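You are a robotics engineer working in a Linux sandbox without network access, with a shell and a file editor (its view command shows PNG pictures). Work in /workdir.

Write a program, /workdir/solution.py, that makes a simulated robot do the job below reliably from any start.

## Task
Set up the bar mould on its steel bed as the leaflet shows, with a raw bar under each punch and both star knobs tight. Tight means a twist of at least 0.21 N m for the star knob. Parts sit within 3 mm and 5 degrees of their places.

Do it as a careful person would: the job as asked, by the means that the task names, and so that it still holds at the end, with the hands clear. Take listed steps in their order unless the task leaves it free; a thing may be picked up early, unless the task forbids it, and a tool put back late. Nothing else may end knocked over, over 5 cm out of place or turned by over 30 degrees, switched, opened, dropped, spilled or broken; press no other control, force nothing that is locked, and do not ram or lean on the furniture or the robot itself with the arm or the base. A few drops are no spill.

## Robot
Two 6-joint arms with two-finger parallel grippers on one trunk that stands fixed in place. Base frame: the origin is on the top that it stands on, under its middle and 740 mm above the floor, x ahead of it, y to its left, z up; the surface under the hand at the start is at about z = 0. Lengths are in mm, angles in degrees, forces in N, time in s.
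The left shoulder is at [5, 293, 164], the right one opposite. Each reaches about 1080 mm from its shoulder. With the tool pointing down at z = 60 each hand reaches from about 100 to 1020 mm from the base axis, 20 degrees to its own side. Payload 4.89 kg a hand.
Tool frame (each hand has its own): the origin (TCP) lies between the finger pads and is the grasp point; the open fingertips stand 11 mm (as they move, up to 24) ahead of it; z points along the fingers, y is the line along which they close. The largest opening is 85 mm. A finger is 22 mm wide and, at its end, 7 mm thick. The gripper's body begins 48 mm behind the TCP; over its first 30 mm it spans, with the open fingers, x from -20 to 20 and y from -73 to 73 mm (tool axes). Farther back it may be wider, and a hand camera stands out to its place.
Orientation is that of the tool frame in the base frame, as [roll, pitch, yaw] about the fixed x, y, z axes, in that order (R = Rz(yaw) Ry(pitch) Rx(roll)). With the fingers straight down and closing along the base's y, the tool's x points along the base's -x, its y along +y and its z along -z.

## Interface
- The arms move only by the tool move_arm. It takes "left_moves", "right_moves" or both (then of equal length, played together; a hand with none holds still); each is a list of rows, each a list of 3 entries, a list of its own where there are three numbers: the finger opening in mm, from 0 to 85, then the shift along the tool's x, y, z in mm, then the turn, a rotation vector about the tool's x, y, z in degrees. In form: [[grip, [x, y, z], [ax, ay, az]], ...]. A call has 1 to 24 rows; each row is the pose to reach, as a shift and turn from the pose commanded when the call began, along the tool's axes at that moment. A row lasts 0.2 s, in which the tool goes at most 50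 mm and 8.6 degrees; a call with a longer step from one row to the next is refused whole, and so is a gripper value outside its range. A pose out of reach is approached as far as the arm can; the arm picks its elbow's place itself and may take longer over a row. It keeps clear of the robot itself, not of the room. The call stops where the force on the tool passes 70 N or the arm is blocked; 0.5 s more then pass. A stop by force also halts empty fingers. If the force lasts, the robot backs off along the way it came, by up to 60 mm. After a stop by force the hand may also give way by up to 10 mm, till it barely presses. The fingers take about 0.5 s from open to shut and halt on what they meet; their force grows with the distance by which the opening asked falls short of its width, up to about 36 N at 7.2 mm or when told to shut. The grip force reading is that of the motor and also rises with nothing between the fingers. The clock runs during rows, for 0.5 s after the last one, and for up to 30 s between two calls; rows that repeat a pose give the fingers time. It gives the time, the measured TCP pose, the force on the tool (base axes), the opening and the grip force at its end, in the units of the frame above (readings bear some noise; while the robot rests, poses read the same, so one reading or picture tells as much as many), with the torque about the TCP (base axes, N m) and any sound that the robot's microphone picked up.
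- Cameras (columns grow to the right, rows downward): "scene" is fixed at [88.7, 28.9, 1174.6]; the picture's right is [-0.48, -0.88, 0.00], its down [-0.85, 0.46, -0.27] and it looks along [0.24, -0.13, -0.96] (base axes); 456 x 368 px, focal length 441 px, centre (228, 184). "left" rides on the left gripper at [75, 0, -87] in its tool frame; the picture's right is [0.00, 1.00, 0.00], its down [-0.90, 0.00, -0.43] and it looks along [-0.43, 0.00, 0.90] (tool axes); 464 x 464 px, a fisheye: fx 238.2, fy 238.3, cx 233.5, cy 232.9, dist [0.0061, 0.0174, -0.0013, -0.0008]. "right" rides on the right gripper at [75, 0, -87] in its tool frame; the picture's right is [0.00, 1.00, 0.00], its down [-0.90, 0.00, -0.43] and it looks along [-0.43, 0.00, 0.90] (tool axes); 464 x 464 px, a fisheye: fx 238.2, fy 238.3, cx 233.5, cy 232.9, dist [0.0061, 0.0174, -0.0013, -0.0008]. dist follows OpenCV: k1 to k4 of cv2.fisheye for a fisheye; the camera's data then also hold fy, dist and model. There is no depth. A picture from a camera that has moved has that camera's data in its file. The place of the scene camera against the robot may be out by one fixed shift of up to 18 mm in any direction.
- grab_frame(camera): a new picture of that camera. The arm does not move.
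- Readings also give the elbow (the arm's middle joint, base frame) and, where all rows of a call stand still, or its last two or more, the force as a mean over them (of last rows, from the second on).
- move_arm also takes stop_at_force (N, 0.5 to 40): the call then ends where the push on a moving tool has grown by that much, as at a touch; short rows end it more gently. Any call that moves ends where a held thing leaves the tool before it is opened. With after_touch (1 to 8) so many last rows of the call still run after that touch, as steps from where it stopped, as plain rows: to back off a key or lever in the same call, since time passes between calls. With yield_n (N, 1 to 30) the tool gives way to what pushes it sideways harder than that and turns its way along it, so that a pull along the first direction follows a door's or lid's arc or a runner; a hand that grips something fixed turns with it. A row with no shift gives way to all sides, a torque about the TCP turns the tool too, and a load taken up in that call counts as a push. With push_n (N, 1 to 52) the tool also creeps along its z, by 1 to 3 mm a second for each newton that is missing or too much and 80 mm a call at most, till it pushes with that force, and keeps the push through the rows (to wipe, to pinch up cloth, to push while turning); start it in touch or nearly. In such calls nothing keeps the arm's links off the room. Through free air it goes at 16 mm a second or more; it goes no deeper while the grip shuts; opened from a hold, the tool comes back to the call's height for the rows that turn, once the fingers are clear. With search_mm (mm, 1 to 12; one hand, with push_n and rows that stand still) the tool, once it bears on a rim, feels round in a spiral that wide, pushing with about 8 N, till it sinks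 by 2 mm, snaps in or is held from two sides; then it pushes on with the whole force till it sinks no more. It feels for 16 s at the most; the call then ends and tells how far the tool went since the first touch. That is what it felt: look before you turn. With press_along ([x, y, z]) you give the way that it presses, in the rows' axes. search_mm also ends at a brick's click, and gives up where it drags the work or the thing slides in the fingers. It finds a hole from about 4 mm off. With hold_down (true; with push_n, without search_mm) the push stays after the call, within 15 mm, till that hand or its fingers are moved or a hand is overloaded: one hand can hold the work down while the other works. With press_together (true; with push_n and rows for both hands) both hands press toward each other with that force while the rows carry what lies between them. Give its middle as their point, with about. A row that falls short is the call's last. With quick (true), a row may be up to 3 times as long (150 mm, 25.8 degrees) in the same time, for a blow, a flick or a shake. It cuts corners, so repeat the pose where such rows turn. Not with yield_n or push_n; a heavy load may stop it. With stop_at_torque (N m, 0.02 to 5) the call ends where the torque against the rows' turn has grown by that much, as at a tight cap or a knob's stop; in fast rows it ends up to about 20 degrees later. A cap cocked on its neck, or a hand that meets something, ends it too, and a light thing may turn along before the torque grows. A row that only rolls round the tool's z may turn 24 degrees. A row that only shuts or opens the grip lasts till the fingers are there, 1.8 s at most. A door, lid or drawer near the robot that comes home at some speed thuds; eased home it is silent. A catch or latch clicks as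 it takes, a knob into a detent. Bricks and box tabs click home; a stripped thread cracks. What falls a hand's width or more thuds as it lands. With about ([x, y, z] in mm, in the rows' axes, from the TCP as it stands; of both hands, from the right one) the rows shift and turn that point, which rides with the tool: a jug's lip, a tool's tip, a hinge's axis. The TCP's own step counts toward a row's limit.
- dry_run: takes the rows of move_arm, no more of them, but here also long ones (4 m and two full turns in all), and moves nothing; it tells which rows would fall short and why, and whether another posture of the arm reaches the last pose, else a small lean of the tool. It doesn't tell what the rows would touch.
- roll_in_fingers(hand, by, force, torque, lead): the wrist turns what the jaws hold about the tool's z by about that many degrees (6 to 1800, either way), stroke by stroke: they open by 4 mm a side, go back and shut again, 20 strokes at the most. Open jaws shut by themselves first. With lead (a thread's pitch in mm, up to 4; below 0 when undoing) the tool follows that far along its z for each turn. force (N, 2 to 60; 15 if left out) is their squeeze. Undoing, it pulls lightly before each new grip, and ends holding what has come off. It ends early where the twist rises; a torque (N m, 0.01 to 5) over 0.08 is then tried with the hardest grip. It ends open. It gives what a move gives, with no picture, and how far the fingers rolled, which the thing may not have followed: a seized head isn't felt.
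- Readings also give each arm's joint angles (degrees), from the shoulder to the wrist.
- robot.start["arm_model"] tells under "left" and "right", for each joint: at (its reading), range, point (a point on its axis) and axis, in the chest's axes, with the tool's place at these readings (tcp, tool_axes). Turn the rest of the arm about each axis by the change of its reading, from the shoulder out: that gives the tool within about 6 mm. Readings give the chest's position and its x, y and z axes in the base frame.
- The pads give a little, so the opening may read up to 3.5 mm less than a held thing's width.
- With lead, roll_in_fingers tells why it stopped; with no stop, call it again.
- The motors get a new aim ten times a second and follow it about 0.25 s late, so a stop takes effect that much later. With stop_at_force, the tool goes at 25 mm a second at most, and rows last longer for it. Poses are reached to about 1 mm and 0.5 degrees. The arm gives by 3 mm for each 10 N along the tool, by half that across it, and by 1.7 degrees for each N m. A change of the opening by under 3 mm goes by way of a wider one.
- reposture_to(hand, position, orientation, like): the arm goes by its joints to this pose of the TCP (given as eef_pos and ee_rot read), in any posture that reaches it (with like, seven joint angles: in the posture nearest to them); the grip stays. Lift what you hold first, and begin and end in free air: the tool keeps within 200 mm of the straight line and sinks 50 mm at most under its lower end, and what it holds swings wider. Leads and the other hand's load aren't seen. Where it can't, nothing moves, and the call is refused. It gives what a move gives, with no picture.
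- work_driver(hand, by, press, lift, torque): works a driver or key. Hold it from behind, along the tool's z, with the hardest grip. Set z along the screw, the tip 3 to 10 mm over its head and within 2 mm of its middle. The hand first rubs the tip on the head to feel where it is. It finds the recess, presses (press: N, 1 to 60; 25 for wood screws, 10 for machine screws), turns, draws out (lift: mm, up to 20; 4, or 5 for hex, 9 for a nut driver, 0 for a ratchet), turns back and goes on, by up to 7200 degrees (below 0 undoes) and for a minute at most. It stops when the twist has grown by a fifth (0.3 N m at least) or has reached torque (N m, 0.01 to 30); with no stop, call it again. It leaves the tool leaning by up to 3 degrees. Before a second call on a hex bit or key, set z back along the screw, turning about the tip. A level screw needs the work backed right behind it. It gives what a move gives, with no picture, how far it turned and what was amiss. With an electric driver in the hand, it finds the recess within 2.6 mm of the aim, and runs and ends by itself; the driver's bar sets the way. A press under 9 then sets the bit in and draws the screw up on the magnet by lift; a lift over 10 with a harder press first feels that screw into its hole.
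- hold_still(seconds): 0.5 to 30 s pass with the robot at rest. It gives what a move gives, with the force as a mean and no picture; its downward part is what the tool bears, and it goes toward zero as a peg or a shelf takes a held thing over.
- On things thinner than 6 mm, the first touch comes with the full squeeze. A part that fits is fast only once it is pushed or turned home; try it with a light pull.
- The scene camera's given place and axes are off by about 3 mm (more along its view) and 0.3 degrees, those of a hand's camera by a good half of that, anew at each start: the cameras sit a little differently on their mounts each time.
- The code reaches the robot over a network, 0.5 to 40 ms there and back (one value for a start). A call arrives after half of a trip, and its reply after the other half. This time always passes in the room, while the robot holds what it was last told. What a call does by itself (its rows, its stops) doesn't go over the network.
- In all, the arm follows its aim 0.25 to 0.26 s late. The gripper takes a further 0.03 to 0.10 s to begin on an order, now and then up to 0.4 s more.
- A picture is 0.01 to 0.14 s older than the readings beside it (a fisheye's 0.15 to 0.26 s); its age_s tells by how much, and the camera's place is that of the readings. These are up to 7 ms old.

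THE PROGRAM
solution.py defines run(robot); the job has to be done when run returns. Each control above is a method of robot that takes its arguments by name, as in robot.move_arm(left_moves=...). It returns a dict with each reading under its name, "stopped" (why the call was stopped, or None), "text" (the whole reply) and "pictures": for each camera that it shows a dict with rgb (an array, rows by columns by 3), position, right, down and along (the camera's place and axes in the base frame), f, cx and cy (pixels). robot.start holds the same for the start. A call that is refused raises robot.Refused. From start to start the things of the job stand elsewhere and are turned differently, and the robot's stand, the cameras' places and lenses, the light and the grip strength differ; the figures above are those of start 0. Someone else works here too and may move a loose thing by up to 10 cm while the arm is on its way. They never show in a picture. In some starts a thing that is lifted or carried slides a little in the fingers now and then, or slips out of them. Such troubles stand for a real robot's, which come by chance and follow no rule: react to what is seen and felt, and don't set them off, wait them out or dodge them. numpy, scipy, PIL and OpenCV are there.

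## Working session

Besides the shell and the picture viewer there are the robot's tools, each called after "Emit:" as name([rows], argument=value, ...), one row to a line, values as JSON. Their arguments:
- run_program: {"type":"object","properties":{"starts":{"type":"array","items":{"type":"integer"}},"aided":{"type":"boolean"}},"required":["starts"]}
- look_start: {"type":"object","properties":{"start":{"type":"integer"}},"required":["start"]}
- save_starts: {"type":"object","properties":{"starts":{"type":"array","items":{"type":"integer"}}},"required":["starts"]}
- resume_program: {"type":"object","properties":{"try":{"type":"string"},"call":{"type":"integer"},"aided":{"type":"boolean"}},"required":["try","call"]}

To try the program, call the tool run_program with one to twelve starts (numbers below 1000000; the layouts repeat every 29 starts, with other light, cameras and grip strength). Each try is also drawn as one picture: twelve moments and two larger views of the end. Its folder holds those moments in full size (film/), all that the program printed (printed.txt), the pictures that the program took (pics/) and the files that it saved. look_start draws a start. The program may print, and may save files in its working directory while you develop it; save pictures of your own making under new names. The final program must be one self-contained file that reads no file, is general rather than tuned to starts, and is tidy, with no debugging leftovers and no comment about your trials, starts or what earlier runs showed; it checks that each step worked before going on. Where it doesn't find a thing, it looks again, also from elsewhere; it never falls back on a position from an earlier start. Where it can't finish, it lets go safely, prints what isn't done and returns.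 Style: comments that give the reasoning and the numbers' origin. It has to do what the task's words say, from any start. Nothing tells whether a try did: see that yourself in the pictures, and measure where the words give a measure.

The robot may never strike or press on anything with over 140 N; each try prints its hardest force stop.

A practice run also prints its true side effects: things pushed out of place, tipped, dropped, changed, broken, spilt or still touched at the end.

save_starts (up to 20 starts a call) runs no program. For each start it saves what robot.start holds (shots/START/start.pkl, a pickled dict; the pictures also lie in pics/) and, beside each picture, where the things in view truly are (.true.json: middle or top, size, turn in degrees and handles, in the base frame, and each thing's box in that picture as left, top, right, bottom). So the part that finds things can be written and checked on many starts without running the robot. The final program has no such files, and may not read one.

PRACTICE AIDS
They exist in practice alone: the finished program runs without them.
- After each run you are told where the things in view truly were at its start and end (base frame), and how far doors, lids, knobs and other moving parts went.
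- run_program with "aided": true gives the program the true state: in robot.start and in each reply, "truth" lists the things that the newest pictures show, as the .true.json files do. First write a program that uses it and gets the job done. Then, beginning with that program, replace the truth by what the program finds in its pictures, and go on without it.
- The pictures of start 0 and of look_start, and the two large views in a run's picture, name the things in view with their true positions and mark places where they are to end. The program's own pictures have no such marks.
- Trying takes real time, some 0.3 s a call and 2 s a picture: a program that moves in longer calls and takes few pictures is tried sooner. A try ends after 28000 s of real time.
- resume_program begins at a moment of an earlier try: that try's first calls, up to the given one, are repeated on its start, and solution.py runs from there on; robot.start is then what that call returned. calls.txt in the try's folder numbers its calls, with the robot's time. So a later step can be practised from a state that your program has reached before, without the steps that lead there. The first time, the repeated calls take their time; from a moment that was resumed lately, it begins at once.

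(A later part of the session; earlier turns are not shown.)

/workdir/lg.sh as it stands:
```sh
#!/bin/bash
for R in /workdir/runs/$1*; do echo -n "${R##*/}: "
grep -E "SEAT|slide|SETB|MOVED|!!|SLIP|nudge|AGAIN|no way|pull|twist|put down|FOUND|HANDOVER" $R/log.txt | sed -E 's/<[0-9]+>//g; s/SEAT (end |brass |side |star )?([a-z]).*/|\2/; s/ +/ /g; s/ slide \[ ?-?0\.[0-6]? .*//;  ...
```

```bash
cd /workdir && sed -n 331,640p src/d_job.py
```

```text
        """How the held part's ends show: first the one that the camera sees best."""
        if hand.load.kind is KNOB:
            return np.zeros(2)
        ends = end_places(view, hand.load.kind, view.tool @ hand.load.frame)
        ends = ends if hand.load.frame.axes[0, 0] > 0 else -ends[::-1]
        return ends[::-1] if np.isnan(ends[0]) else ends

    def hand_over(self, giver, seat):
        """Right a part that lay on its side: the hands meet at a right angle."""
        log("  HANDOVER")
        taker, kind = giver.other, seat.kind
        pose = downward(400, 0, 260, 180, roll=45 * giver.side)
        giver.make_room(pose)
        giver.travel(pose)
        middle = giver.tool @ giver.load.frame @ level(0, 0, -kind.width / 2)
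        top = max((middle.nudged([0, 0, 0, roll, 0, 0]) for roll in (-90, 90)), key=lambda frame: frame.axes[2, 2])
        thing = Thing(kind, top @ level(0, 0, kind.height / 2))

        def reach():
            for grip in by_cost(grips([taker], thing, seat, [0])):
                if abs(grip.pose()[0] - pose[0]) > 44:    # the width of a gripper's links, and a little
                    taker.set_grip(grip.opening)
                    if way := taker.route(grip.pose(HOVER), then=[grip.pose()]):
                        taker.go(*way)
                        return grip
            raise Setback(f"the {taker.name} hand can't take the {kind.name} over")

        reach()
        thing = measure(taker.look(), kind, thing.frame, (8, 4, 0.01, 0.01, 0.01, 8))
        if thing.score < 0.5:
            raise Setback(f"the {kind.name} was not seen in the {giver.name} hand")
        self.close_on(reach())
        giver.let_go()
        giver.go(shifted(giver.aim, -HOVER * giver.tool.axes[:, 2]), pace=12)
        return taker

    def put_down(self, hand):
        """Stand what the hand holds on the nearest free patch of the table."""
        room, kind = self.room, hand.load.kind
        taken = KDTree(room.obstacles()[:, :2])
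        spots = [level(x, y, kind.height, yaw) for x, y, yaw in
                 product(range(150, 661, 25), range(-500, 501, 25), range(0, 360, 45))]
        # Fingers must fit beside it, and the arm over it, when it is fetched again.
        poses = [hand.pose_of(spot @ hand.load.frame.inverse()) for spot in spots
                 if room.on_table(face := spot.outer(top_face(kind))).all() and taken.query(face[:, :2])[0].min() > 24]
        poses = (pose for pose in sorted(poses, key=lambda pose: leg_length(hand.aim, pose)) if all(
            room.arm_gap(Posture(hand.side, pose_frame(p))) > 2 * MARGIN for p in (pose, downward(*pose[:2], 30, 180))))
        for pose in islice(poses, 20):
            above = shifted(pose, (LOOSE_TOP + 15) * UP)
            if hand.make_room(pose, above) and (way := hand.route(above, then=[pose])):
                hand.go(*way)
                hand.feel(-(LOOSE_TOP + 35) * UP, 6, step=4)
                log("  put down", pose, hand.pose - pose)
                if hand.pose[2] < pose[2] + 20:    # it may sit that much lower in the fingers
                    room.things.append(Thing(kind, room.rests(kind, hand.tool @ hand.load.frame)[0]))
                    hand.let_go()
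                hand.rise(HOVER)
                if not hand.load:
                    return
        raise Setback(f"there is no free place for the {kind.name}")

    # ---- fitting

    def insert(self, hand, seat):
        """Bring the held part into its seat as far as the fingers can go."""
        kind, room = seat.kind, self.room
        ways = [(cost + abs(hand.pose_of(room.bed @ tool)[5] - hand.aim[5]) / 120, tool)
                for cost, tool in seatings(hand, hand.load.frame.inverse().raised(1), seat, room.obstacles())]
        if not ways:
            raise Setback(f"the {kind.name} needs another grip")
        tool = min(ways, key=lambda way: way[0])[1].raised(-1)
        self.watch_bed(hand, (room.bed @ tool).yaw)
        above = hand.pose_of(room.bed @ tool.raised(seat.travel + 18))
        hand.make_room(above, hand.aim)
        hand.travel(above)
        slide = self.ends_in_hand(hand, hand.look()) - hand.load.ends
        log("  slide", slide, hand.width)
        if abs(slide[0]) > 3.5:
            raise Setback(f"the {kind.name} slid in the fingers")
        if abs(slide[0]) > (1.5 if kind in PLATES else 0.7):    # less is noise, the more so on glossy metal
            tool = level(*-slide[0] * turn_z(tool.yaw)[:, 0]) @ tool
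        for aside in ((0, 0), (0, 0), (1, 0), (-1, 0), (0, 0.8), (0, -0.8), (2, 0), (-2, 0)):
            home = hand.pose_of(room.bed @ level(*aside, 0) @ tool)
            hand.line_up(shifted(home, (seat.travel + 5) * UP))
            log("  lined", hand.pose - home)
            if self.sink(hand, seat, home[2]):
                return home
        raise Setback(f"the {kind.name} did not go in")

    def sink(self, hand, seat, home_z):
        """Lower the held part, harder only once it has entered; tells whether it got down."""
        goal = home_z + seat.drop
        for force in (7, 12, 12):
            hand.feel((goal - hand.aim[2] - (0 if seat.drop else 2)) * UP, force, step=2.5)
            log("  insert", hand.pose[2] - goal, bool(hand.readings["stopped"]))
            if seat.kind is KNOB:    # its bore is plain for the first 2.7 mm
                return hand.pose[2] < goal + seat.travel - 1 and self.catch_thread(hand)
            if hand.pose[2] < goal + 1.7:
                return True
            if hand.pose[2] > home_z + seat.travel - 6:
                break
        return False

    def catch_thread(self, hand):
        """Give the held knob its first stroke; a light pull tells whether it has caught."""
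        start = hand.aim
        if hand.screw(STROKE, 0.25, 13, press=1) > STROKE - 1:
            hand.play([shifted(hand.aim, 4.5 * UP)] * 4)
            log("  pull", hand.reading("force"))
            if hand.reading("force")[2] < -5:    # friction on the stud makes 3 N at most
                hand.play([shifted(hand.aim, -3.5 * UP)])
                return True
        hand.go(shifted(start, UP))
        return False

    def run_down(self, hand, home):
        """Screw the knob down till just over the clamp: tightened alone, it would tip the clamp."""
        hand.load = None
        while (angle := min((hand.aim[2] - home[2] - 0.4) * 360 / PITCH, STROKE)) > 30:
            hand.set_grip(KNOB.width + 12)
            hand.screw(-STROKE, 1.0, 23)
            hand.set_grip(0.0)
            if hand.screw(angle, TIGHT, 20) < STROKE - 1:
                break
        hand.set_grip(KNOB.width + 12)

    def take_up(self, hand, seat):
        """Turn a knob on by half a millimetre at most; tells whether it was tight already.

        The twist is read at rest between small steps: after a stop by torque the
        wrist springs back, which could undo the knob."""
        knob = lobe_turn(self.watch_bed(hand, hand.aim[5]), self.room.bed @ seat.frame)
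        poses = [hand.pose_of(knob @ level(0, 0, fingertip(KNOB.width) - KNOB.bite, yaw) @ FINGERS_DOWN)
                 for yaw in range(0, 360, 36)]
        pose = min(poses, key=lambda pose: abs(Posture(hand.side, pose_frame(pose)).twist - STROKE / 4))
        hand.set_grip(KNOB.width + 12)
        hand.travel(shifted(pose, 30 * UP))
        if hand.feel(-30 * UP, 7, step=5):
            raise Setback("the fingers met something beside the star knob")
        hand.line_up(pose)
        hand.set_grip(0.0)
        if abs(hand.width - KNOB.width) > 4:
            seat.filled = seat.checked = False
            raise Setback("a star knob is not on its stud")
        twists = [0.0]
        for count in range(14):
            hand.screw(7 if count < 6 or max(twists) > TIGHT / 2 else 18, 2 * FIRM, 4)
            twists.append(hand.reading("moment")[2])
            if twists[-1] > FIRM:
                break
        log("  twist", len(twists) - 1, round(max(twists[:8]), 2), round(max(twists), 2))
        hand.set_grip(KNOB.width + 12)
        hand.rise(30)
        return max(twists[:8]) > TIGHT    # the pads creep by up to half a lobe before they hold

    def tighten(self):
        """Tighten the knobs by turns, so that the clamp stays level."""
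        hand = self.lowest_first()[0]
        for _ in range(15):
            if all([self.take_up(hand, seat) for seat in self.room.seats if seat.kind is KNOB]):
                self.tight = True
                return
        raise Setback("the star knobs did not get tight")

    def fingertips_at(self, hand, frame):
        """The pose that puts the shut fingers on a frame's origin, along its x."""
        poses = [hand.pose_of(frame @ level(0, 0, fingertip(0), yaw) @ FINGERS_DOWN) for yaw in (0, 180)]
        return min(poses, key=lambda pose: abs(pose[5] - hand.aim[5]) + 360 * (abs(Posture(hand.side, pose_frame(pose)).twist) > 155))

    def height_at(self, hand, seat, end):
        """Feel with shut fingers how far one end of a part stands too high. Over
        a raw bar the thin fingertips reach only 4 mm into the channel."""
        top = self.room.bed @ seat.frame.raised(max(WALL.height - 4 - seat.frame.origin[2], 0))
        pose = self.fingertips_at(hand, top @ level(55 * end, 0, 0))
        hand.set_grip(0.0)
        hand.travel(shifted(pose, 28 * UP))
        hand.feel(-(28 if seat.kind is RAW else 32) * UP, 7, step=4)
        height = hand.pose[2] - pose[2]
        hand.go(shifted(pose, 28 * UP))
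        log("  probe", height)
        return height

    def nudge(self, hand, seat, end):
        """Ease in an end that hangs on the mould's rim: centre it between the
        fingers, then push it off the end block."""
        log("  nudge", end)
        kind, bed = seat.kind, self.room.bed
        pinch = self.fingertips_at(hand, bed @ seat.frame @ level(60 * end, 0, seat.drop - kind.bite))
        hand.travel(shifted(pinch, 25 * UP))
        hand.set_grip(kind.width + 12)
        hand.feel(-25 * UP, 5)
        hand.set_grip(kind.width - 3)
        hand.set_grip(kind.width + 6)
        hand.rise(25)
        hand.set_grip(0.0)
        push = self.fingertips_at(hand, bed @ level(end * (kind.length / 2 + 35), seat.frame.origin[1], WALL.height + 2.5))
        hand.travel(shifted(push, 45 * UP))
        hand.feel(-45 * UP, 5, step=5)
        hand.feel(-end * 26 * bed.axes[:, 0], 4, step=2)    # the fingers' edge comes 2 mm past the end's place
        hand.go(shifted(hand.aim, 4 * end * bed.axes[:, 0]))
        hand.rise(45)

    def press_home(self, hand, seat):
        """Make sure that a part which fell the last of its way is down at both ends."""
        for _ in range(3):
            heights = {end: self.height_at(hand, seat, end) for end in (-1, 1)}
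            if max(heights.values()) < 2.2:
                return
            self.nudge(hand, seat, max(heights, key=heights.get))
        raise Setback(f"the {seat.kind.name} did not sink into its channel")

    def shows(self, hand, seat):
        """Look from above whether a seat has its part."""
        share = coverage(self.watch_bed(hand, hand.aim[5]), seat.kind, self.room.bed @ seat.frame)
        log("  shows", share)
        return share > 0.3

    def fill(self, seat):
        """Fetch a part and fit it."""
        hand = self.take(seat)
        if hand.load.astray:
            self.put_down(hand)
            hand = self.take(seat)
        if hand.load.kind is not seat.kind:
            hand = self.hand_over(hand, seat)
        home = self.insert(hand, seat)
        seat.filled = True
        if seat.kind is KNOB:
            self.run_down(hand, home)
        else:
            hand.let_go()
        hand.rise(seat.kind.bite + 20)

    def check(self, seat):
        """Make sure, by touch and by eye, that a fitted part sits in its place."""
        hand = self.lowest_first()[0]
        if seat.drop:
            self.press_home(hand, seat)
        seat.filled = seat.checked = self.shows(hand, seat)
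        if not seat.checked:
            raise Setback(f"the {seat.kind.name} is not in its place")
        self.tried = []

    # ---- the whole

    def lowest_first(self):
        return sorted(self.hands, key=lambda hand: hand.aim[2])

    def free_hands(self):
        """Back out of whatever was going on, and put down what is still held."""
        for hand in self.hands:
            if hand.load and not hand.holds:
                hand.load = None
            if not hand.load and hand.width > hand.grip + 1.5:
                hand.set_grip(min(hand.width + 6, OPEN))
            if hand.aim[2] < 140:
                hand.go(at_least(hand.aim, min(hand.aim[2] + 50, 140)), pace=12)
        for hand in self.hands:
            if hand.load:
                self.put_down(hand)

    def park(self):
        for hand in self.lowest_first():
            hand.travel(hand.parks[0])
            hand.set_grip(OPEN)

    def work(self):
        """Do the steps in order; after a setback, look afresh and go on from there."""
        setbacks, informed = 0, False
        while not self.tight and setbacks < PATIENCE:
            seat = next((seat for seat in self.room.seats if not seat.checked), None)
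            try:
                if not informed:
                    self.survey(setbacks)
                    informed = True
                log("SEAT", seat.kind.name if seat else "tighten", self.hands[0].readings["clock"], round(time.time() - T0), round(time.process_time()))
                if seat is None:
                    self.tighten()
                else:
                    if not seat.filled:
                        self.fill(seat)
                    self.check(seat)
                setbacks = 0
            except (Setback, self.robot.Refused) as trouble:
                print("Setback:", trouble)
                log("SETBACK", trouble)
                setbacks, informed = setbacks + 1, False

    def leave(self):
        """End with empty hands, high over the table."""
        for _ in range(3):
            try:
                if self.room.bed:
                    self.free_hands()
                    self.park()
                return
            except (Setback, self.robot.Refused) as trouble:
                print("Setback:", trouble)
        print("Not done: the hands are not parked.")


def run(robot):
    job = Job(robot)
    job.work()
    job.leave()
    missing = [seat.kind.name for seat in job.room.seats if not seat.checked]
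    if missing:
        print("Not done: fitting", ", ".join(missing))
    print("The mould is set up and both knobs are tight." if job.tight else "Not done: tightening the star knobs.")
    log("SEAT DONE", job.hands[0].readings["clock"], round(time.time() - T0))
```

```bash
cd /workdir && sed -n 1,270p src/b_vision.py
```

```text
# ------------------------------------------------------------------- seeing

class Camera:
    """A hand's fisheye camera: its lens, and its mount in the tool frame."""

    def __init__(self, picture, tool):
        self.focal = np.array([picture["f"], picture["fy"]])
        self.centre = np.array([picture["cx"], picture["cy"]])
        self.bend = np.r_[picture["dist"][::-1], 1.0]
        axes = np.column_stack([picture[key] for key in ("right", "down", "along")])
        given = Frame(np.array(picture["position"]), Rotation.from_matrix(axes).as_matrix())
        self.given_mount = self.mount = tool.inverse() @ given
        self.shape = picture["rgb"].shape[:2]
        flat = (np.dstack(np.indices(self.shape)[::-1]) - self.centre) / self.focal
        radius = np.linalg.norm(flat, axis=2, keepdims=True) + 1e-9
        angle = radius
        for _ in range(8):
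            angle = radius / np.polyval(self.bend, angle ** 2)
        self.rays = np.dstack([flat / radius * np.sin(angle), np.cos(angle)]).astype(np.float32)
        self.lit = np.pad(angle[3:-3, 3:-3, 0] < 1.0, 3)    # the picture is black beyond 60 degrees

    def project(self, points):
        """Pixels of points given in the tool frame."""
        seen = self.mount.inner(points)
        radius = np.linalg.norm(seen[..., :2], axis=-1, keepdims=True) + 1e-9
        angle = np.arctan2(radius, seen[..., 2:])
        return self.centre + self.focal * seen[..., :2] * angle * np.polyval(self.bend, angle ** 2) / radius

    def past_fingers(self, opening, load):
        """The pixels that the gripper itself and its load leave free."""
        gap, tip = opening / 2, fingertip(opening)
        pad = lattice((-11.5, 11.5), (gap - 0.3, gap + 14), (tip - 42, tip - 20, tip + 1))
        links = np.vstack([lattice((-20, 20), (gap + 1, gap + 16), [tip - 37]),
                           lattice((-15, 15), [gap + 37], [tip - 44]),
                           lattice((-20, 20), (6, 78), (-70, -100))])
        body = lattice((-20, 20, 60), (-40, 0, 40), (-100,)), lattice((-20, 20), (-40, 0, 40), (-47,))
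        solids = [pad, pad * [1, -1, 1], links, links * [1, -1, 1], np.vstack(body)]
        if load:
            solids.append(load.frame.outer(top_face(load.kind) * [1.03, 1.2, 1]))
        free = self.lit.astype(np.uint8)
        for solid in solids:
            cv2.fillConvexPoly(free, cv2.convexHull(self.project(solid).round().astype(np.int32)), 0)
        return free > 0


def ramp(value, zero, one):
    return np.clip((value - zero) / (one - zero), 0, 1)


def sample(image, pixels, mode=cv2.INTER_LINEAR):
    """The image at an array of pixels (rows by columns by 2); 0 outside it."""
    return cv2.remap(image, np.ascontiguousarray(pixels, np.float32), None, mode)


# Weights on (R, G, B), in table colours, that make a part stand out from what
# is around it. They sum to 0 where they can, so that shadows leave no edge.
# Of two sets the lesser counts: steel is bluer than the table, paler than a block.
CONTRAST = {"blue": [(-1, 0, 1)], "brass": [(1, 0, -1)], "wood": [(1, 0, -1)], "paste": [(1, -0.5, -0.5)],
            "red": [(1, -1, 0)], "steel": [(-1.5, 0, 2), (2.4, 0, -1)], "dark": [(-0.5, -0.3, 0)]}


class View:
    """One picture of a hand camera, with where the tool stood."""

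    def __init__(self, rgb, camera, tool, opening, spheres, room, load=None):
        self.camera, self.tool, self.opening, self.load = camera, tool, opening, load
        self.spheres, self.room = spheres, room
        self.rgb = rgb.astype(np.float32) + 4    # keeps ratios calm in black

    @property
    def eye(self):
        return self.tool @ self.camera.mount

    def project(self, points):
        return self.camera.project(self.tool.inner(points))

    def at(self, image, points):
        """An image's values where these points of the room show in it."""
        return sample(image, self.project(points)[None])[0]

    @cached_property
    def clear(self):
        """1 at the pixels where the robot is not in the way, else 0."""
        free = self.camera.past_fingers(self.opening, self.load)
        for centre, radius in zip(self.eye.inner(self.spheres[:, :3]), self.spheres[:, 3]):
            tangent = np.sqrt(max(centre @ centre - radius ** 2, 1.0))
            free &= self.camera.rays @ centre.astype(np.float32) < tangent
        return free.astype(np.float32)

    def without(self, things):
        """The same view with these things masked out."""
        view = copy(self)
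        view.clear = self.clear.copy()
        for thing in things:
            kind = thing.kind
            top = top_face(replace(kind, length=kind.length + 4, width=kind.width + 3))
            pixels = self.project(thing.frame.outer(np.vstack([top, top - kind.height * UP])))
            cv2.fillConvexPoly(view.clear, cv2.convexHull(pixels.round().astype(np.int32)), 0)
        return view

    def behind_leaflet(self, points):
        if self.room.sheet is None:
            return np.zeros(points.shape[:-1], bool)
        eye, far = self.room.sheet.inner(self.eye.origin), self.room.sheet.inner(points)
        across, up, _ = np.moveaxis(eye + (far - eye) * eye[2] / (eye[2] - far[..., 2:] + 1e-6), -1, 0)
        return (eye[2] * far[..., 2] < 0) & (abs(across) < SHEET_WIDTH / 2 + 6) & (up < SHEET_LENGTH + 10)

    @cached_property
    def balanced(self):
        """The picture in units of the table's colour: that takes out light and cast."""
        rays = self.camera.rays[::3, ::3] @ self.eye.axes.T
        floor = self.eye.origin - rays * self.eye.origin[2] / np.minimum(rays[..., 2:], -0.01)
        free = self.clear[::3, ::3] > 0
        table = free & self.room.on_table(floor) & ~self.behind_leaflet(floor)
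        pixels = self.rgb[::3, ::3][table if table.sum() > 100 else free]
        return self.rgb / np.median(pixels[pixels[:, 2] >= np.percentile(pixels[:, 2], 70)], axis=0)

    @cached_property
    def tones(self):
        logs = np.log(self.balanced)
        light, red, blue = logs[..., 1], logs[..., 0] - logs[..., 1], logs[..., 2] - logs[..., 1]
        return light, red, blue, np.degrees(np.arctan2(red, -blue)), np.hypot(red, blue)

    def likeness(self, colour):
        """How well each pixel fits a colour, from 0 to 1.

        The bounds lie between the materials' measured log ratios (R/G, B/G): wood
        (.16, -.2), paste (.37, -.3), brass (.2, -.5), steel and paper (-.05, .13)."""
        light, red, blue, hue, strength = self.tones
        grey = ramp(blue - red, 0.04, 0.11) * ramp(strength, 0.4, 0.3)
        return {
            "blue": lambda: ramp(blue - red, 0.45, 0.7),
            "red": lambda: ramp(red, 0.25, 0.4) * ramp(hue, 68, 80),
            "brass": lambda: ramp(strength, 0.15, 0.3) * ramp(hue, 35, 29) * ramp(hue, -10, 0),
            "wood": lambda: ramp(strength, 0.09, 0.16) * ramp(hue, 26, 32) * ramp(hue, 60, 50)
            * ramp(strength - 0.25 * light, 0.58, 0.48),
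            "paste": lambda: ramp(strength, 0.24, 0.36) * ramp(hue, 39, 45) * ramp(hue, 72, 62),
            "walnut": lambda: ramp(hue, 55, 65) * ramp(hue, 170, 150) * ramp(light, -0.3, -0.5)
            * ramp(strength, 0.45, 0.35),
            "dark": lambda: ramp(light - 2 * (blue - red), -0.35, -0.6) * ramp(strength, 0.4, 0.3)
            * ramp(red, 0.08, 0.02) * np.maximum(grey, ramp(light, -0.8, -1.1)),
            "steel": lambda: grey * ramp(light, -1.0, -0.7) * ramp(red, 0.04, 0.0),
            "table": lambda: ramp(strength, 0.065, 0.03) * ramp(light, -0.9, -0.7),
        }[colour]().astype(np.float32)

    def contrast(self, colour):
        contrast = (self.balanced @ np.array(CONTRAST[colour], np.float32).T).min(axis=2)
        return contrast if colour == "dark" else np.maximum(contrast, -0.05)    # opposite colours make no edges


def floor_grid(area, height, cell, spare=0):
    """Points on a level plane; the area is (x from, x to, y from, y to)."""
    x, y = np.mgrid[area[0]:area[1] + spare:cell, area[2]:area[3] + spare:cell]
    return np.dstack([x, y, np.full(x.shape, float(height))])


def lay_flat(views, colour, area, height, cell):
    """The views' mean likeness to a colour, laid onto a level plane."""
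    coarse = floor_grid(area, height, 4 * cell, 4 * cell)    # the geometry is smooth
    refine = np.dstack(np.indices(floor_grid(area, height, cell).shape[:2])[::-1]) / 4
    votes = weights = np.float32(0)
    for view in views:
        way = view.eye.origin - coarse
        distance = np.linalg.norm(way, axis=2)
        worth = (way[..., 2] / distance) ** 4 * 300 / distance * ~view.behind_leaflet(coarse)    # steep and near
        pixels = sample(view.project(coarse).astype(np.float32), refine)
        weight = sample(view.clear, pixels) * sample(worth.astype(np.float32), refine)
        votes, weights = votes + weight * sample(view.likeness(colour), pixels), weights + weight
    return votes / (weights + 0.004)


def find_corner(views):
    """Where the table meets the room's walls, ahead (x) and on the left (y)."""
    xs, ys, cell = (300, 900), (270, 780), 3
    bare = lay_flat(views, "table", xs + ys, 0, cell)
    inside = (680 - xs[0]) // cell, (500 - ys[0]) // cell    # the table is at least this large
    corner = []
    for profile, first, start in zip((bare[:, :inside[1]].mean(axis=1), bare[:inside[0]].mean(axis=0)), inside, (xs, ys)):
        fall = (profile[:-2] - profile[2:])[first:]
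        corner.append(start[0] + cell * (first + fall.argmax() + 1))
    return np.array(corner)


def find_leaflet(views):
    """The sheet's frame: origin mid of its lower edge, y up its slope.

    It is the patch of its width that is not table, with bare table in front of
    it and on both sides."""
    area, cell = (400, 860, -500, 500), 4
    bare = lay_flat(views, "table", area, 0, cell)
    half, depths = SHEET_WIDTH / 2, spread(0, 80, cell)
    parts = ((-1.0, lattice(depths, spread(-half, half, cell), [0])),
             (0.5, lattice((-12, -8, -4), spread(-half, half, cell), [0])),
             (0.5, lattice(depths, (-half - 8, -half - 4, half + 4, half + 8), [0])))
    yaws, middle, scores = np.arange(-9, 9.1, 1.5), 64, []
    for yaw in yaws:
        mask = np.zeros((2 * middle + 1,) * 2, np.float32)
        for weight, points in parts:
            rows, columns, _ = np.rint(points @ turn_z(yaw).T / cell).astype(int).T + middle
            np.add.at(mask, (rows, columns), weight / len(points))
        scores.append(cv2.filter2D(bare, -1, mask, borderType=cv2.BORDER_CONSTANT))
    turn, *place = np.unravel_index(np.argmax(scores), np.shape(scores))
    front = level(*floor_grid(area, 0, cell)[tuple(place)], yaws[turn] - 90)
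    return front.nudged([0, -2, 0, SHEET_LEAN, 0, 0]) if np.max(scores) > 0.3 else None


def footprint(kind):
    """Sample points of a kind's top face, and of a band round it."""
    if kind is KNOB:
        ring = np.array([turn_z(angle)[:, 0] for angle in range(0, 360, 15)])
        return np.vstack([7 * ring, 13 * ring]), 21 * ring
    x, y = kind.length / 2, kind.width / 2
    face = lattice(spread(1.5 - x, x - 1.5, x / 12), np.linspace(1.5 - y, y - 1.5, 2 if y < 5 else 4), [0])
    if kind is BED:    # the mould covers its middle
        face = lattice(spread(3 - x, x - 3, x / 12), (3 - y, 20 - y, y - 20, y - 3), [0])
    beside = lattice(spread(-x, x, x / 12), (-y - 4, y + 4), [0])
    return face, np.vstack([beside, lattice((-x - 4, x + 4), np.linspace(1.5 - y, y - 1.5, 3 + int(y / 6)), [0])])


def search(views, kind, height, area, least=0.45, cell=2.0):
    """Things of a kind with their tops at that height, the likeliest first.

    On the plane of the tops all views agree on a top face; their mean is matched
    with the kind's footprint at each place and turn."""
    chart = lay_flat(views, kind.colour, area, height, cell)
    if kind is RACK:    # its plates cut it into stripes
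        chart = cv2.morphologyEx(chart, cv2.MORPH_CLOSE, np.ones((11, 11)))
    points = floor_grid(area, height, cell)
    covered = int(0.8 * kind.width / cell) if kind is BED else 3    # the mould stands on its middle
    tried = (cv2.dilate(chart, np.ones((covered, covered))) > least) & views[0].room.on_table(points)
    rim = int(np.hypot(kind.length, kind.width) / 2 / cell) + 6
    chart, centres, points = np.pad(chart, rim), np.flatnonzero(np.pad(tried, rim)), points[tried]
    yaws = [0] if kind is KNOB else np.arange(0, 180, 2)
    face, band = footprint(kind)

    def mean(samples, yaw):
        rows, columns, _ = np.rint(samples @ turn_z(yaw).T / cell).astype(int).T
        return chart.take(centres + (rows * chart.shape[1] + columns)[:, None]).mean(axis=0)

    scores = np.array([mean(face, yaw) - mean(band, yaw) for yaw in yaws])
    best, found = scores.max(axis=0), []
    while best.max(initial=0) > least and len(found) < kind.count + 4:
        at = best.argmax()
        found.append(Thing(kind, level(*points[at], yaws[scores[:, at].argmax()]), float(best[at])))
        near = abs(found[-1].frame.inner(points))
        best[(near[:, 0] < 0.75 * kind.length) & (near[:, 1] < kind.width + 8)] = 0
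    return found


def edge_depth(kind, beyond):
    """How far below the top a side's silhouette lies, for an eye that far beyond the side.

    Where a side's face shows, that is its lower edge; but steel mirrors the
    table, so that only its top stands out."""
    return kind.height if beyond > 0 and kind.colour != "steel" else 0.0


def outline(kind, eye):
    """Points on a kind's silhouette seen from eye (in its own frame), with
    their outward directions and the number of the side that each is on."""
    points, normals, sides = [], [], []
    if kind is KNOB:
        for lobe, angle in product(range(5), np.arange(-40, 41, 10)):
            normal = turn_z(72 * lobe + angle)[:, 0]
            point = LOBE_AT * turn_z(72 * lobe)[:, 0] + LOBE_RADIUS * normal - 2 * UP
            if (eye - point) @ normal < 0.05 * eye[2]:
                points.append(point), normals.append(normal), sides.append(0)
        return np.array(points), np.array(normals), np.array(sides)
    halves = (kind.length / 2, kind.width / 2)
    for side in range(4):
```

```bash
cd /workdir && sed -n 271,523p src/b_vision.py
```

```text
        normal, along, _ = turn_z(90 * side).T
        out, half = halves[side % 2], halves[1 - side % 2]
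        depth = edge_depth(kind, eye @ normal - out)
        for place in spread(-half + min(2.5, half / 2), half - min(2.5, half / 2), min(3, half / 4)):
            slotted = kind is BLOCK and side == 1 and min(abs(place - np.r_[DIVIDER_SLOTS, WALL_SLOTS])) < 7
            if not slotted:
                points.append(out * normal + place * along - depth * UP)
                normals.append(normal), sides.append(side)
    return np.array(points), np.array(normals), np.array(sides)


@dataclass
class Edges:
    """Where a thing's outline points were found in a view."""
    view: View
    points: np.ndarray    # in the thing's frame
    sides: np.ndarray
    pixels: np.ndarray
    normals: np.ndarray    # in the picture
    sharp: np.ndarray      # whether there was an edge at all

    @property
    def trust(self):
        """Lower edges count less: they blend into their shadow."""
        return np.where(self.points[:, 2] < -3, 0.3, 1.0)

    def misses(self, frame):
        return ((self.view.project(frame.outer(self.points)) - self.pixels) * self.normals).sum(axis=1)


def find_edges(view, kind, frame, reach):
    """Look up to reach pixels across the expected outline for the part's edge."""
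    points, normals, sides = outline(kind, frame.inner(view.eye.origin))
    pixels = view.project(frame.outer(points))
    along = view.project(frame.outer(points + 0.5 * np.cross(UP, normals))) - pixels
    along /= np.linalg.norm(along, axis=1, keepdims=True)
    outward = along[:, ::-1] * [-1, 1]
    steps = np.arange(-reach - 1, reach + 1.1, 0.25)
    lines = pixels[:, None] + steps[:, None] * outward[:, None]
    contrast = view.contrast(kind.colour)
    profile = np.mean([sample(contrast, lines + k * along[:, None], cv2.INTER_CUBIC) for k in (-1, 0, 1)], axis=0)
    if kind in PARTS:    # an end's face may lie in the shade, so the foot of the fall counts there
        low, high = profile.min(axis=1, keepdims=True), profile.max(axis=1, keepdims=True)
        faces = (sides % 2 == 0) & (points[:, 2] == -kind.height)
        profile[faces] = np.minimum(profile, low + 0.4 * (high - low))[faces]
    free = sample(view.clear, lines) > 0.99
    fall = (profile[:, :-8] - profile[:, 8:]) * (free[:, :-8] & free[:, 8:])    # over two pixels
    steps = steps[4:-4]
    peak = np.clip((fall * (1 - 0.5 * (steps / reach) ** 2)).argmax(axis=1), 2, len(steps) - 3)
    around = peak[:, None] + np.arange(-2, 3)
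    top = np.take_along_axis(fall, around, axis=1)
    curve = np.minimum(top[:, 0] - 2 * top[:, 2] + top[:, 4], -1e-6)
    offset = steps[peak] + 0.5 * np.clip((top[:, 0] - top[:, 4]) / (2 * curve), -1, 1)
    middle = free.shape[1] // 2
    keep = free[:, middle - 6:middle + 7].all(axis=1)
    if kind is BED:    # the end blocks stand on its edges and hide them
        keep &= sample(view.likeness("blue"), lines).max(axis=1) < 0.5
    return Edges(view, points[keep], sides[keep], (pixels + offset[:, None] * outward)[keep],
                 outward[keep], top[keep, 2] > 0.03)


def end_places(view, kind, frame):
    """How far a long part's two ends show from where they should, along its x
    (nan for an end that is out of the picture or shows its face).

    An end is the first sharp change of hue on the way out along the middle line.
    Gloss makes brightness count less, and a chamfer doubles the edge within 2.4 mm."""
    step = 0.2
    steps, places = np.arange(-8, 14, step), []    # the clamp's holes begin 12 mm from its ends
    tones = np.dstack(view.tones[:3]) * np.float32([0.5 if kind.colour == "steel" else 0.2, 1, 1])
    for end in (1, -1):
        face = edge_depth(kind, end * frame.inner(view.eye.origin)[0] - kind.length / 2 - 3)
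        lines = frame.outer(lattice(end * (kind.length / 2 + steps), np.arange(-1, 2) * min(kind.width / 6, 2), [0]))
        pixel = len(steps) / dist(*view.project(lines[[1, -2]]))
        lit = view.at(view.camera.lit.astype(np.float32), lines[1::3]) > 0.99
        profile = view.at(tones, lines).reshape(-1, 3, 3).mean(axis=1)
        change = lit * pixel * np.linalg.norm(gaussian_filter1d(profile, 0.7 * pixel, axis=0, order=1), axis=1)
        peaks, _ = find_peaks(change, height=max(0.03, 0.3 * change.max()), distance=round(2.4 / step))
        places.append(end * steps[np.r_[peaks, -1][0]] if lit[steps < 4].all() and not face else np.nan)
    return np.array(places)


def lobe_turn(view, frame):
    """The knob's frame, turned so that its x points at a lobe."""
    angles = np.radians(np.arange(0, 360, 5))
    ring = np.column_stack([np.cos(angles), np.sin(angles), 0 * angles])
    dark = view.at(view.contrast("dark"), frame.outer(15.7 * ring - 3 * UP))
    return frame @ level(0, 0, 0, np.degrees(np.angle(dark @ np.exp(5j * angles))) / 5)


def slot_side(view, frame):
    """The block's frame, turned so that its y points to the slotted side."""
    gaps = np.vstack([lattice(np.r_[DIVIDER_SLOTS, WALL_SLOTS], (6, 8, 10), [0]),
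                      lattice((-PIN_Y - 1, 1 - PIN_Y, PIN_Y - 1, PIN_Y + 1), (-HOLE_BACK - 1, 1 - HOLE_BACK), [0])])
    both = [frame, frame @ level(0, 0, 0, 180)]
    return min(both, key=lambda side: view.at(view.contrast("blue"), side.outer(gaps)).mean())


def coverage(view, kind, frame):
    """How much of a part's top, where it is in view, has the part's colour."""
    line = lattice(spread(4 - kind.length / 2, kind.length / 2 - 4, 4), [0], [0])
    points = frame.outer(footprint(kind)[0] if kind is KNOB else line)
    clear = view.at(view.clear, points)
    return clear @ view.at(view.likeness(kind.colour), points) / (clear.sum() + 1)


ON_TABLE = (8, 8, 0.01, 0.01, 0.01, 8)    # how unsure a frame is: shifts, turns


def fit(views, kind, frame, doubt=ON_TABLE, reaches=(8, 4, 2)):
    """Refine a thing's frame from its edges. Gives the frame and, for each of
    its four sides, the share of points that fit (nan for a side out of view)."""
    change = np.zeros(6)
    for reach in reaches:
        edges = [find_edges(view, kind, frame.nudged(change), reach) for view in views]

        def misses(change):
            moved = frame.nudged(change)
            return np.concatenate([(e.trust * e.misses(moved))[e.sharp] for e in edges] + [0.5 * change / doubt])

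        change = least_squares(misses, change, loss="soft_l1", f_scale=0.3, x_scale=doubt).x
    frame = frame.nudged(change)
    good = np.concatenate([e.sharp & (abs(e.misses(frame)) < 1.3) for e in edges])
    sides = np.concatenate([e.sides for e in edges])
    return frame, np.array([good[sides == k].mean() if (sides == k).sum() > 1 else np.nan for k in range(4)])


def agreement(views, kind, frame):
    """How closely the views' edges lie on a thing's outline, from 0 to 1."""
    edges = [find_edges(view, kind, frame, 3) for view in views]
    hits = np.concatenate([e.sharp * np.exp(-2 * e.misses(frame) ** 2) for e in edges])
    return hits.sum() / (len(hits) + 5)


def shapes(kind):
    """A part upright and on its side. A raw bar is too round to tell by eye; the fingers will tell."""
    return [kind] if kind in (RAW, KNOB) else [kind, FALLEN[kind]]


def by_score(things):
    return sorted(things, key=lambda thing: -thing.score)


def find_parts(views, kind, room):
    """The parts of a kind that rest on the table or in the rack, the likeliest first."""
    planes = [(shape, shape.height) for shape in shapes(kind)] + [(kind, kind.height + RACK_FLOOR)] * (kind in PLATES)
    hints = [hint for shape, top in planes for hint in search(views, shape, top, room.area, least=0.4)]
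    found = []
    for hint in by_score(hints):
        if all(dist(hint.frame.origin[:2], thing.frame.origin[:2]) > 25 for thing in found):
            near = nearest(views, hint.frame)
            things = [Thing(shape, fit(near, shape, room.rests(shape, hint.frame)[-1], reaches=(5, 2))[0])
                      for shape in shapes(kind)]
            for thing in things:    # parts mostly stand upright
                thing.score = (hint.score + agreement(near, thing.kind, thing.frame)) / 2 - 0.05 * (thing.kind is not kind)
            found.append(by_score(things)[0])
    return by_score(found)


def fill_scores(views, charts, kind, poses):
    """For many poses of a long part at once: the share of it that has its colour
    in the views' charts, less the same share of a band round its silhouette."""
    face, band = footprint(kind)
    body = np.vstack([face, face[::2] * [1, 0, 0] - kind.height / 2 * UP])
    outward = np.sign(band) * (abs(band) > (kind.length / 2, kind.width / 2, 1))
    axes = Rotation.from_euler("xyz", poses[:, 3:], degrees=True).as_matrix()
    votes = weights = 0
    for view, chart in zip(views, charts):
        eye = (view.eye.origin - poses[:, None, :3]) @ axes
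        depth = kind.height * (((eye - band) * outward).sum(axis=2, keepdims=True) > 0)
        points = np.hstack([np.broadcast_to(body, (len(poses), *body.shape)), band - depth * UP])
        pixels = view.project(points @ axes.transpose(0, 2, 1) + poses[:, None, :3])
        weight = sample(view.clear, pixels)
        votes, weights = votes + weight * sample(chart, pixels), weights + weight
    share = votes / (weights + 0.3)
    return share[:, :len(body)].mean(axis=1) - 0.7 * share[:, len(body):].mean(axis=1)


def home_in(views, kind, frame):
    """A long part in whatever pose near a frame: poses are scattered round
    the best ones so far, ever more narrowly."""
    charts, chance = [view.likeness(kind.colour) for view in views], np.random.default_rng(0)
    best, scatter = np.array([[*frame.origin, 0, 0, frame.yaw]] * 25), np.array([12, 12, 14, 25, 12, 6])
    for step in range(14):
        poses = np.vstack([best, np.tile(best, (12, 1)) + 0.8 ** step * scatter * chance.normal(size=(300, 6))])
        poses[:, 3] = np.clip(poses[:, 3], -50, 50)    # beyond, another face is its top
        scores = fill_scores(views, charts, kind, poses)
        best = poses[np.argsort(-scores)[:len(best)]]
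    return Thing(kind, pose_frame(best[0]), scores.max())


def nearest(views, frame, count=5):
    return sorted(views, key=lambda view: dist(view.eye.origin, frame.origin))[:count]


def find_stray(views, kind, room):
    """Roughly where a dropped part lies, at any height up to the mould's top."""
    hints = [hint for shape in shapes(kind) for floor in range(0, 61, 12)
             for hint in search(views, shape, floor + shape.height, room.area, least=0.15)[:2]]
    found = [home_in(nearest(views, hint.frame), hint.kind, hint.frame) for hint in by_score(hints)[:4]]
    log("  stray", [(h.frame.origin.round().tolist(), round(h.frame.yaw), h.kind.width, round(float(h.score), 2)) for h in by_score(hints)[:4] + found])
    return by_score(found)[0] if found else None


def locate(views, kind, frame):
    """How a dropped part lies, from views on all its sides."""
    things = [home_in(views, shape, frame) for shape in shapes(kind)]
    for thing in things:
        log("  locate", thing.kind.width, thing.frame.origin, Rotation.from_matrix(thing.frame.axes).as_euler("xyz", degrees=True), thing.score)
        thing.frame, _ = fit(views, thing.kind, thing.frame, (2, 2, 2, 4, 2, 2), (4, 3, 2))
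        thing.score = (thing.score + agreement(views, thing.kind, thing.frame)) / 2
        log("     fit", thing.kind.width, thing.frame.origin, Rotation.from_matrix(thing.frame.axes).as_euler("xyz", degrees=True), thing.score)
    return by_score(things)[0]


def measure(view, kind, frame, doubt=ON_TABLE):
    """A thing as one close view shows it near a frame; its score is 0 if it isn't there."""
    frame, good = fit([view], kind, lobe_turn(view, frame) if kind is KNOB else frame, doubt, (12, 4, 2))
    if kind is KNOB:
        frame, good = fit([view], kind, lobe_turn(view, frame), doubt)
    else:    # its ends are short and may be ragged, so they get more leeway
        ends = ramp(abs(end_places(view, kind, frame)), 6, 2)
        good[::2] = np.where(np.isnan(good[::2] + ends), good[::2], ends)
    there = np.nanmax([*good[::2], 0]) > 0.5 and coverage(view, kind, frame) > 0.4
    log("  sight", kind.name, frame.origin, frame.yaw, good, coverage(view, kind, frame), agreement([view], kind, frame))
    return Thing(kind, slot_side(view, frame) if kind is BLOCK else frame, np.nanmean(good) if there else 0)


def calibrate(views, bed):
    """Find the bed's frame and the cameras' true mounts together.

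    A mount's error turns with the hand and the bed does not, so views from
    all sides tell them apart. The priors are the mounts' stated errors."""
    cameras = list({id(view.camera): view.camera for view in views}.values())
    doubt = np.r_[ON_TABLE, np.tile([2, 2, 2, 0.2, 0.2, 0.2], len(cameras))]

    def apply(change):
        for camera, part in zip(cameras, change[6:].reshape(-1, 6)):
            camera.mount = camera.given_mount.nudged(part)
        return bed.nudged(change[:6])

    change = np.zeros(len(doubt))
    for reach in (8, 4, 2):
        edges = [find_edges(view, BED, apply(change), reach) for view in views]

        def misses(change):
            moved = apply(change)
            return np.concatenate([e.misses(moved)[e.sharp & (e.trust == 1)] for e in edges] + [0.5 * change / doubt])

        change = least_squares(misses, change, loss="soft_l1", f_scale=0.3, x_scale=doubt).x
    return apply(change)
```

```bash
cd /workdir && ls runs | tail -14; R=$(ls -d runs/032*start16); ls $R; grep -n -i -E "force|70 N" $R/calls.txt | grep -v stop_at | head; head -5 $R/calls.txt | cut -c1-250; cat $R/printed.txt | tail; ./lg.sh 032 | grep start16
```

```text
030_start31
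030_start39
031_start14
031_start16
031_start17
031_start22
032_start1
032_start16
032_start25
032_start27
032_start3
032_start4
032_start5
032_start7
calls.txt
ends.pkl
film
film.png
log.txt
pics
printed.txt
solution.py
views.pkl
1 0.1 s grab_frame
2 0.1 s grab_frame
3 2.9 s move_arm
4 5.2 s move_arm
5 7.7 s move_arm
Setback: forced drop
Setback: forced drop
Setback: forced drop
032_start16: |b|b|d SLIP forced [394. 120. 147.]SETBACK forced drop FOUND 30 [401. 175. 48.] True|d putdown HANDOVER|d SLIP forced [424. 39. 158.]SETBACK forced drop FOUND 30 [441. 67. 47.] True|d putdown HANDOVER|d SLIP forced [383. 253. 128.]SETBACK forced drop FOUND 4 [381. 281. 49.] True|d putdown|wSEAT QUIT 633.70
```

```bash
cd /workdir && R=$(ls -d runs/032*start16); grep -v -E "^[0-9]+ [0-9.]+ s (move_arm|grab_frame|dry_run)$" $R/calls.txt | head -40 | cut -c1-200; sed -E 's/<[0-9]+>//g' $R/log.txt | grep -v -E "stock|stray|locate|  fit|sight|  bed" | sed -n 20,110p | cut -c1-190
```

```text
  grip left [-15.     0.    10.39] [338.81 286.12  48.39 180.     0.    88.29] 16 172.40
  closed 4.00 36.5 [-0.21 -0.22 -0.49  0.3  -0.    0.11]
  held [-0.6 -1. ] 4.00
   SLIP forced [394. 120. 147.]
SETBACK forced drop
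  FOUND 30 [401. 175.  48.] True
SEAT brass divider 236.90 236 37
  grip left [-60.     0.    20.51] [404.27 115.34  68.21 176.01   0.09  94.96] 48 245.00
  closed 30.10 39.4 [ 0.73 -0.34 -1.71 -0.01  0.21 -0.06]
  held [-0.2  nan] 30.10
  put down [275.   114.6   22.75 180.     0.    90.  ] [ 0.6   0.    0.75  0.   -0.6   0.2 ]
  grip left [60.   -0.   20.51] [274.72 234.78  24.51 180.    -0.   270.19] 42 275.90
  closed 29.90 39.1 [ 0.08  0.62 -0.41  0.    0.2   0.01]
  held [-0.8  nan] 29.90
  HANDOVER
  grip right [15.   -0.   10.39] [354.06 -32.59 263.57 134.9   -0.14 179.86] 16 297.90
  closed 3.70 36.9 [-0.06 -0.21  0.43 -0.1  -0.36 -0.16]
  held [0.2 6.6] 3.70
  slide [-0.2 -6.4] 3.70
  lined [-0.41  0.42 35.46 -0.09 -0.1   0.05]
  insert -0.04 False
  shows 0.98
SEAT brass divider 327.20 323 43
  grip left [-15.     0.    10.39] [414.45 283.81  48.39 180.     0.    88.19] 16 338.50
  closed 4.30 36.9 [ 0.05  0.19  0.11 -0.3  -0.   -0.09]
  held [ 0.  -2.2] 4.30
   SLIP forced [424.  39. 158.]
SETBACK forced drop
  FOUND 30 [441.  67.  47.] True
SEAT brass divider 406.90 414 63
  grip left [-53.86   0.    22.55] [435.4   13.9   69.7  172.72  14.95  84.84] 48 416.70
  closed 30.20 40.0 [-1.1   0.1  -2.2   0.48  0.15  0.26]
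  held [-3. nan] 30.20
  put down [275.    96.18  24.5  180.    15.    90.  ] [ 0.5   0.02  1.    0.   -0.1  -0.1 ]
  grip left [60.   -0.   20.51] [275.45 209.73  24.51 180.    -0.   270.09] 42 447.80
  closed 29.80 39.7 [ 0.35 -0.53 -0.81  0.2   0.    0.21]
  held [0.4 nan] 29.80
  HANDOVER
  grip right [15.   -0.   10.39] [355.52 -33.69 263.96 135.1   -0.02 180.08] 16 469.30
  closed 4.40 36.8 [ 0.28 -0.51  0.74 -0.   -0.08 -0.08]
  held [0.4 1.4] 4.40
  slide [-0.2  0.6] 4.40
  lined [ 0.17 -0.06 35.82 -0.19  0.1   0.18]
  insert 0.62 False
  shows 0.98
SEAT brass divider 498.20 518 69
  grip left [-15.     0.    10.39] [377.   284.88  48.39 180.     0.    87.68] 16 509.10
  closed 4.00 36.3 [ 0.1   0.42 -0.19  0.3   0.2   0.12]
  held [ 0.2 -1.4] 4.00
   SLIP forced [383. 253. 128.]
SETBACK forced drop
  FOUND 4 [381. 281.  49.] True
SEAT brass divider 574.90 598 87
  grip left [15.   -0.   10.39] [381.43 295.88  59.37 180.04   0.05 267.36] 22 583.00
  closed 4.10 37.1 [ 0.07  0.22 -0.37 -0.24 -0.05 -0.06]
  held [ 0.2 -1. ] 4.10
  put down [275.   265.22  40.02 180.     0.   270.  ] [ 0.1   0.28 -0.32 -0.1   0.   -0.2 ]
  grip left [-15.     0.    10.39] [275.26 235.66  40.39 180.    -0.    89.72] 16 611.60
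  closed 4.00 36.8 [ 0.14  0.34 -0.09  0.2   0.1   0.08]
  held [-0.4 -0.4] 4.00
  slide [ 0.2 -0.4] 4.00
  lined [-0.15  0.25 35.2  -0.11  0.3   0.05]
  insert 0.10 False
  shows 0.98
SEAT side wall 633.70 651 91
SEAT QUIT 633.70
```

```bash
cd /workdir && cat sv.py off.py fake.py mkdrop.py ed.py; R=$(ls -d runs/032*start4); tail -c 1500 $R/log.txt; ls $R/pics | wc -l; grep -n "SLIP" $R/log.txt
```

```text
from off import *
import sys,vt
ims=[]
for a in sys.argv[2:]:
    run,ns=a.split(':'); room,V=loadrun(run); ims+=[cv2.imread(V[int(n)].file) for n in ns.split(',')]
vt.mont(ims,int(sys.argv[1]),s=.8)
from sol import *
import sol, pickle, glob, json, time
np.set_printoptions(precision=2, suppress=True, linewidth=250)
sol.log=print
def loadrun(run):
    run=sorted(glob.glob(f'runs/{run}*'))[0]
    ms=[];f=open(run+'/views.pkl','rb')
    while True:
        try: ms.append(pickle.load(f))
        except EOFError: break
    fs=sorted((f for f in glob.glob(run+'/pics/*.png') if '/000_' not in f and 'scene' not in f),key=lambda f:int(f.split('/')[-1].split('_')[0]))
    if int(run.split('/')[-1][:3])>21: fs=fs[len(fs)-len(ms):]
    room=Room(); cams={}; V=[]
    if ms[-1]['bed'] is not None: room.bed=level(*ms[-1]['bed'])
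    for m,f in zip(ms,fs):
        assert m['h'] in f,f
        rgb=cv2.imread(f)[:,:,::-1].copy(); tool=pose_frame(m['pose'])
        if m['h'] not in cams:
            c=json.load(open(f[:-4]+'.json')); c['rgb']=rgb; cams[m['h']]=Camera(c,tool)
        cams[m['h']].mount=Frame(*m['mount'])
        v=View(rgb,cams[m['h']],tool,min(m['width'],85),m['spheres'],room); v.file=f; V.append(v)
    room.corner,room.sheet=find_corner(V[:8]),find_leaflet(V[:8])
    return room,V
def show(V,idx,n=4,s=1):
    import vt; vt.mont([cv2.imread(V[i].file) for i in idx],n,s=s)
from off import *
class FakeRobot:
    class Refused(Exception): pass
    def dry_run(self,**k): return {'text':''}
def fakejob(room,V):
    job=Job.__new__(Job); job.robot=FakeRobot(); job.room=room; job.tried=[]; job.upset=False; rd={}
    job.hands=[]
    for n in SIDE:
        h=Hand.__new__(Hand); h.name,h.side,h.robot,h.readings,h.room=n,SIDE[n],job.robot,rd,room
        h.load=None; h.grip=85; h.parks=[downward(430, 300 * h.side, 520, 180), downward(150, 10 * h.side, 650, 180)]
        def play(poses,h=h,**o):
            h.aim=np.array(poses[-1],float); rd[h.name+'_eef_pos']=h.aim[:3]; rd[h.name+'_ee_rot']=h.aim[3:]; rd[h.name+'_width']=h.load.kind.width if h.load else h.grip; rd['stopped']=None
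        h.play=play; h.aim_samples=1; play([h.parks[0]]); job.hands.append(h)
    job.hands[0].other,job.hands[1].other=job.hands[::-1]
    return job
"""python3 mkdrop.py start:seat,seat,..  -> drop.py (development hook: lets go of parts on the way)"""
import sys,pickle,random
plan={}
for a in sys.argv[2:]:
    s,seats=a.split(':'); st=pickle.load(open(f'shots/{s}/start.pkl','rb')); r=random.Random(a+sys.argv[1])
    plan[(round(st['left_eef_pos'][0]),round(st['left_eef_pos'][1]),round(st['right_eef_pos'][0]),round(st['right_eef_pos'][1]))]={
        int(k.split('@')[0]):(int(k.split('@')[1]) if '@' in k else round(r.uniform(25,75) if r.random()<.3 else r.uniform(90,330))) for k in seats.split(',')}
open('drop.py','w').write(f'''
PLAN={plan!r}
_fill=Job.fill
def _fl(self,seat):
    st=self.robot.start; key=min(PLAN,key=lambda k:dist(k,[*st['left_eef_pos'][:2],*st['right_eef_pos'][:2]])); plan=PLAN[key]
    i=self.room.seats.index(seat)
    if self.hands[0].readings['clock']>2700 or (not plan and seat.kind is not getattr(self,'lastkind',None)):
        log('SEAT QUIT',self.hands[0].readings['clock']); raise Quit()
    self.lastkind=seat.kind
    if i in plan: Hand.togo=[plan[i],lambda:plan.pop(i)]
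    _fill(self,seat)
Job.fill=_fl
Hand.togo=None
class Quit(Exception): pass
_pl2=Hand.play
def _p3(self,poses,**o):
    if Hand.togo and self.load and not o:
        d=np.cumsum([dist(a[:3],b[:3]) for a,b in zip([self.aim,*poses],poses)])
        if d[-1]>=Hand.togo[0]:
            k=max(int(np.argmax(d>=Hand.togo[0])),0); poses=list(poses[:k+2]); poses+=[poses[-1]]*2
            rows=self.rows(poses); self.grip=self.load.kind.width+8
            for r in rows[self.name+'_moves'][k:]: r[0]=self.grip
            log('   SLIP forced',poses[k][:3].round()); Hand.togo[1](); Hand.togo=None
            self.note(self.robot.move_arm(**rows),poses[-1])
            raise Setback('forced drop')
        Hand.togo[0]-=d[-1]
    return _pl2(self,poses,**o)
Hand.play=_p3
_run=run
def run(robot):
    try: _run(robot)
    except Quit: pass
''')
print(plan)
A,B,C,D='src/a_model.py','src/b_vision.py','src/c_motion.py','src/d_job.py'
def sub(path, old, new):
    s=open(path).read()
    assert s.count(old)==1,(path,old,s.count(old))
    open(path,'w').write(s.replace(old,new))
def block(path, start, end, new):
    s=open(path).read()
    assert s.count(start)==1,(start,s.count(start))
    i=s.index(start); j=s.index(end,i) if end else len(s)
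    open(path,'w').write(s[:i]+new+s[j:])
147><148><149><150>stock star knob [(749, 258, 22, 3, 0.42), (82, -334, 22, 0, 0.25)]
SEAT star knob 1045.40 1105 105
SETBACK no star knob was found within reach
<151><152><153><154><155><156><157><158><159><160><161><162><163><164><165><166><167><168><169><170>stock star knob [(76, -334, 22, 0, 0.21)]
SEAT star knob 1127.50 1183 110
SETBACK no star knob was found within reach
<171><172><173><174><175><176><177><178><179><180><181><182><183><184><185><186><187><188><189><190>stock star knob []
SEAT star knob 1211.30 1267 115
SETBACK no star knob was found within reach
<191><192><193><194><195><196><197><198><199><200><201><202><203><204><205><206><207><208><209><210>stock star knob [(744, 259, 21, -11, 0.35), (79, -333, 22, 0, 0.25)]
SEAT star knob 1294.20 1343 120
SETBACK no star knob was found within reach
<211><212><213><214><215><216><217><218><219><220><221><222><223><224><225><226><227><228><229><230>stock star knob []
SEAT star knob 1377.80 1420 125
SETBACK no star knob was found within reach
<231><232><233><234><235><236><237><238><239><240><241><242><243><244><245><246><247><248><249><250>stock star knob [(80, -336, 22, 0, 0.22)]
SEAT star knob 1460.30 1492 128
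SETBACK no star knob was found within reach
<251><252><253><254><255><256><257><258><259><260><261><262><263><264><265><266><267><268><269><270>stock star knob [(750, 258, 21, 10, 0.37), (80, -334, 22, 0, 0.22)]
SEAT star knob 1543.40 1569 133
SETBACK no star knob was found within reach
SEAT DONE 1543.40 1569
552
15:   SLIP 110 -> [217. -99. 112.] 3.80 stopped in row 14 
237:   SLIP forced [377.  61. 137.]
268:   SLIP forced [266. 209.  96.]
301:   SLIP forced [405. 110. 156.]
```

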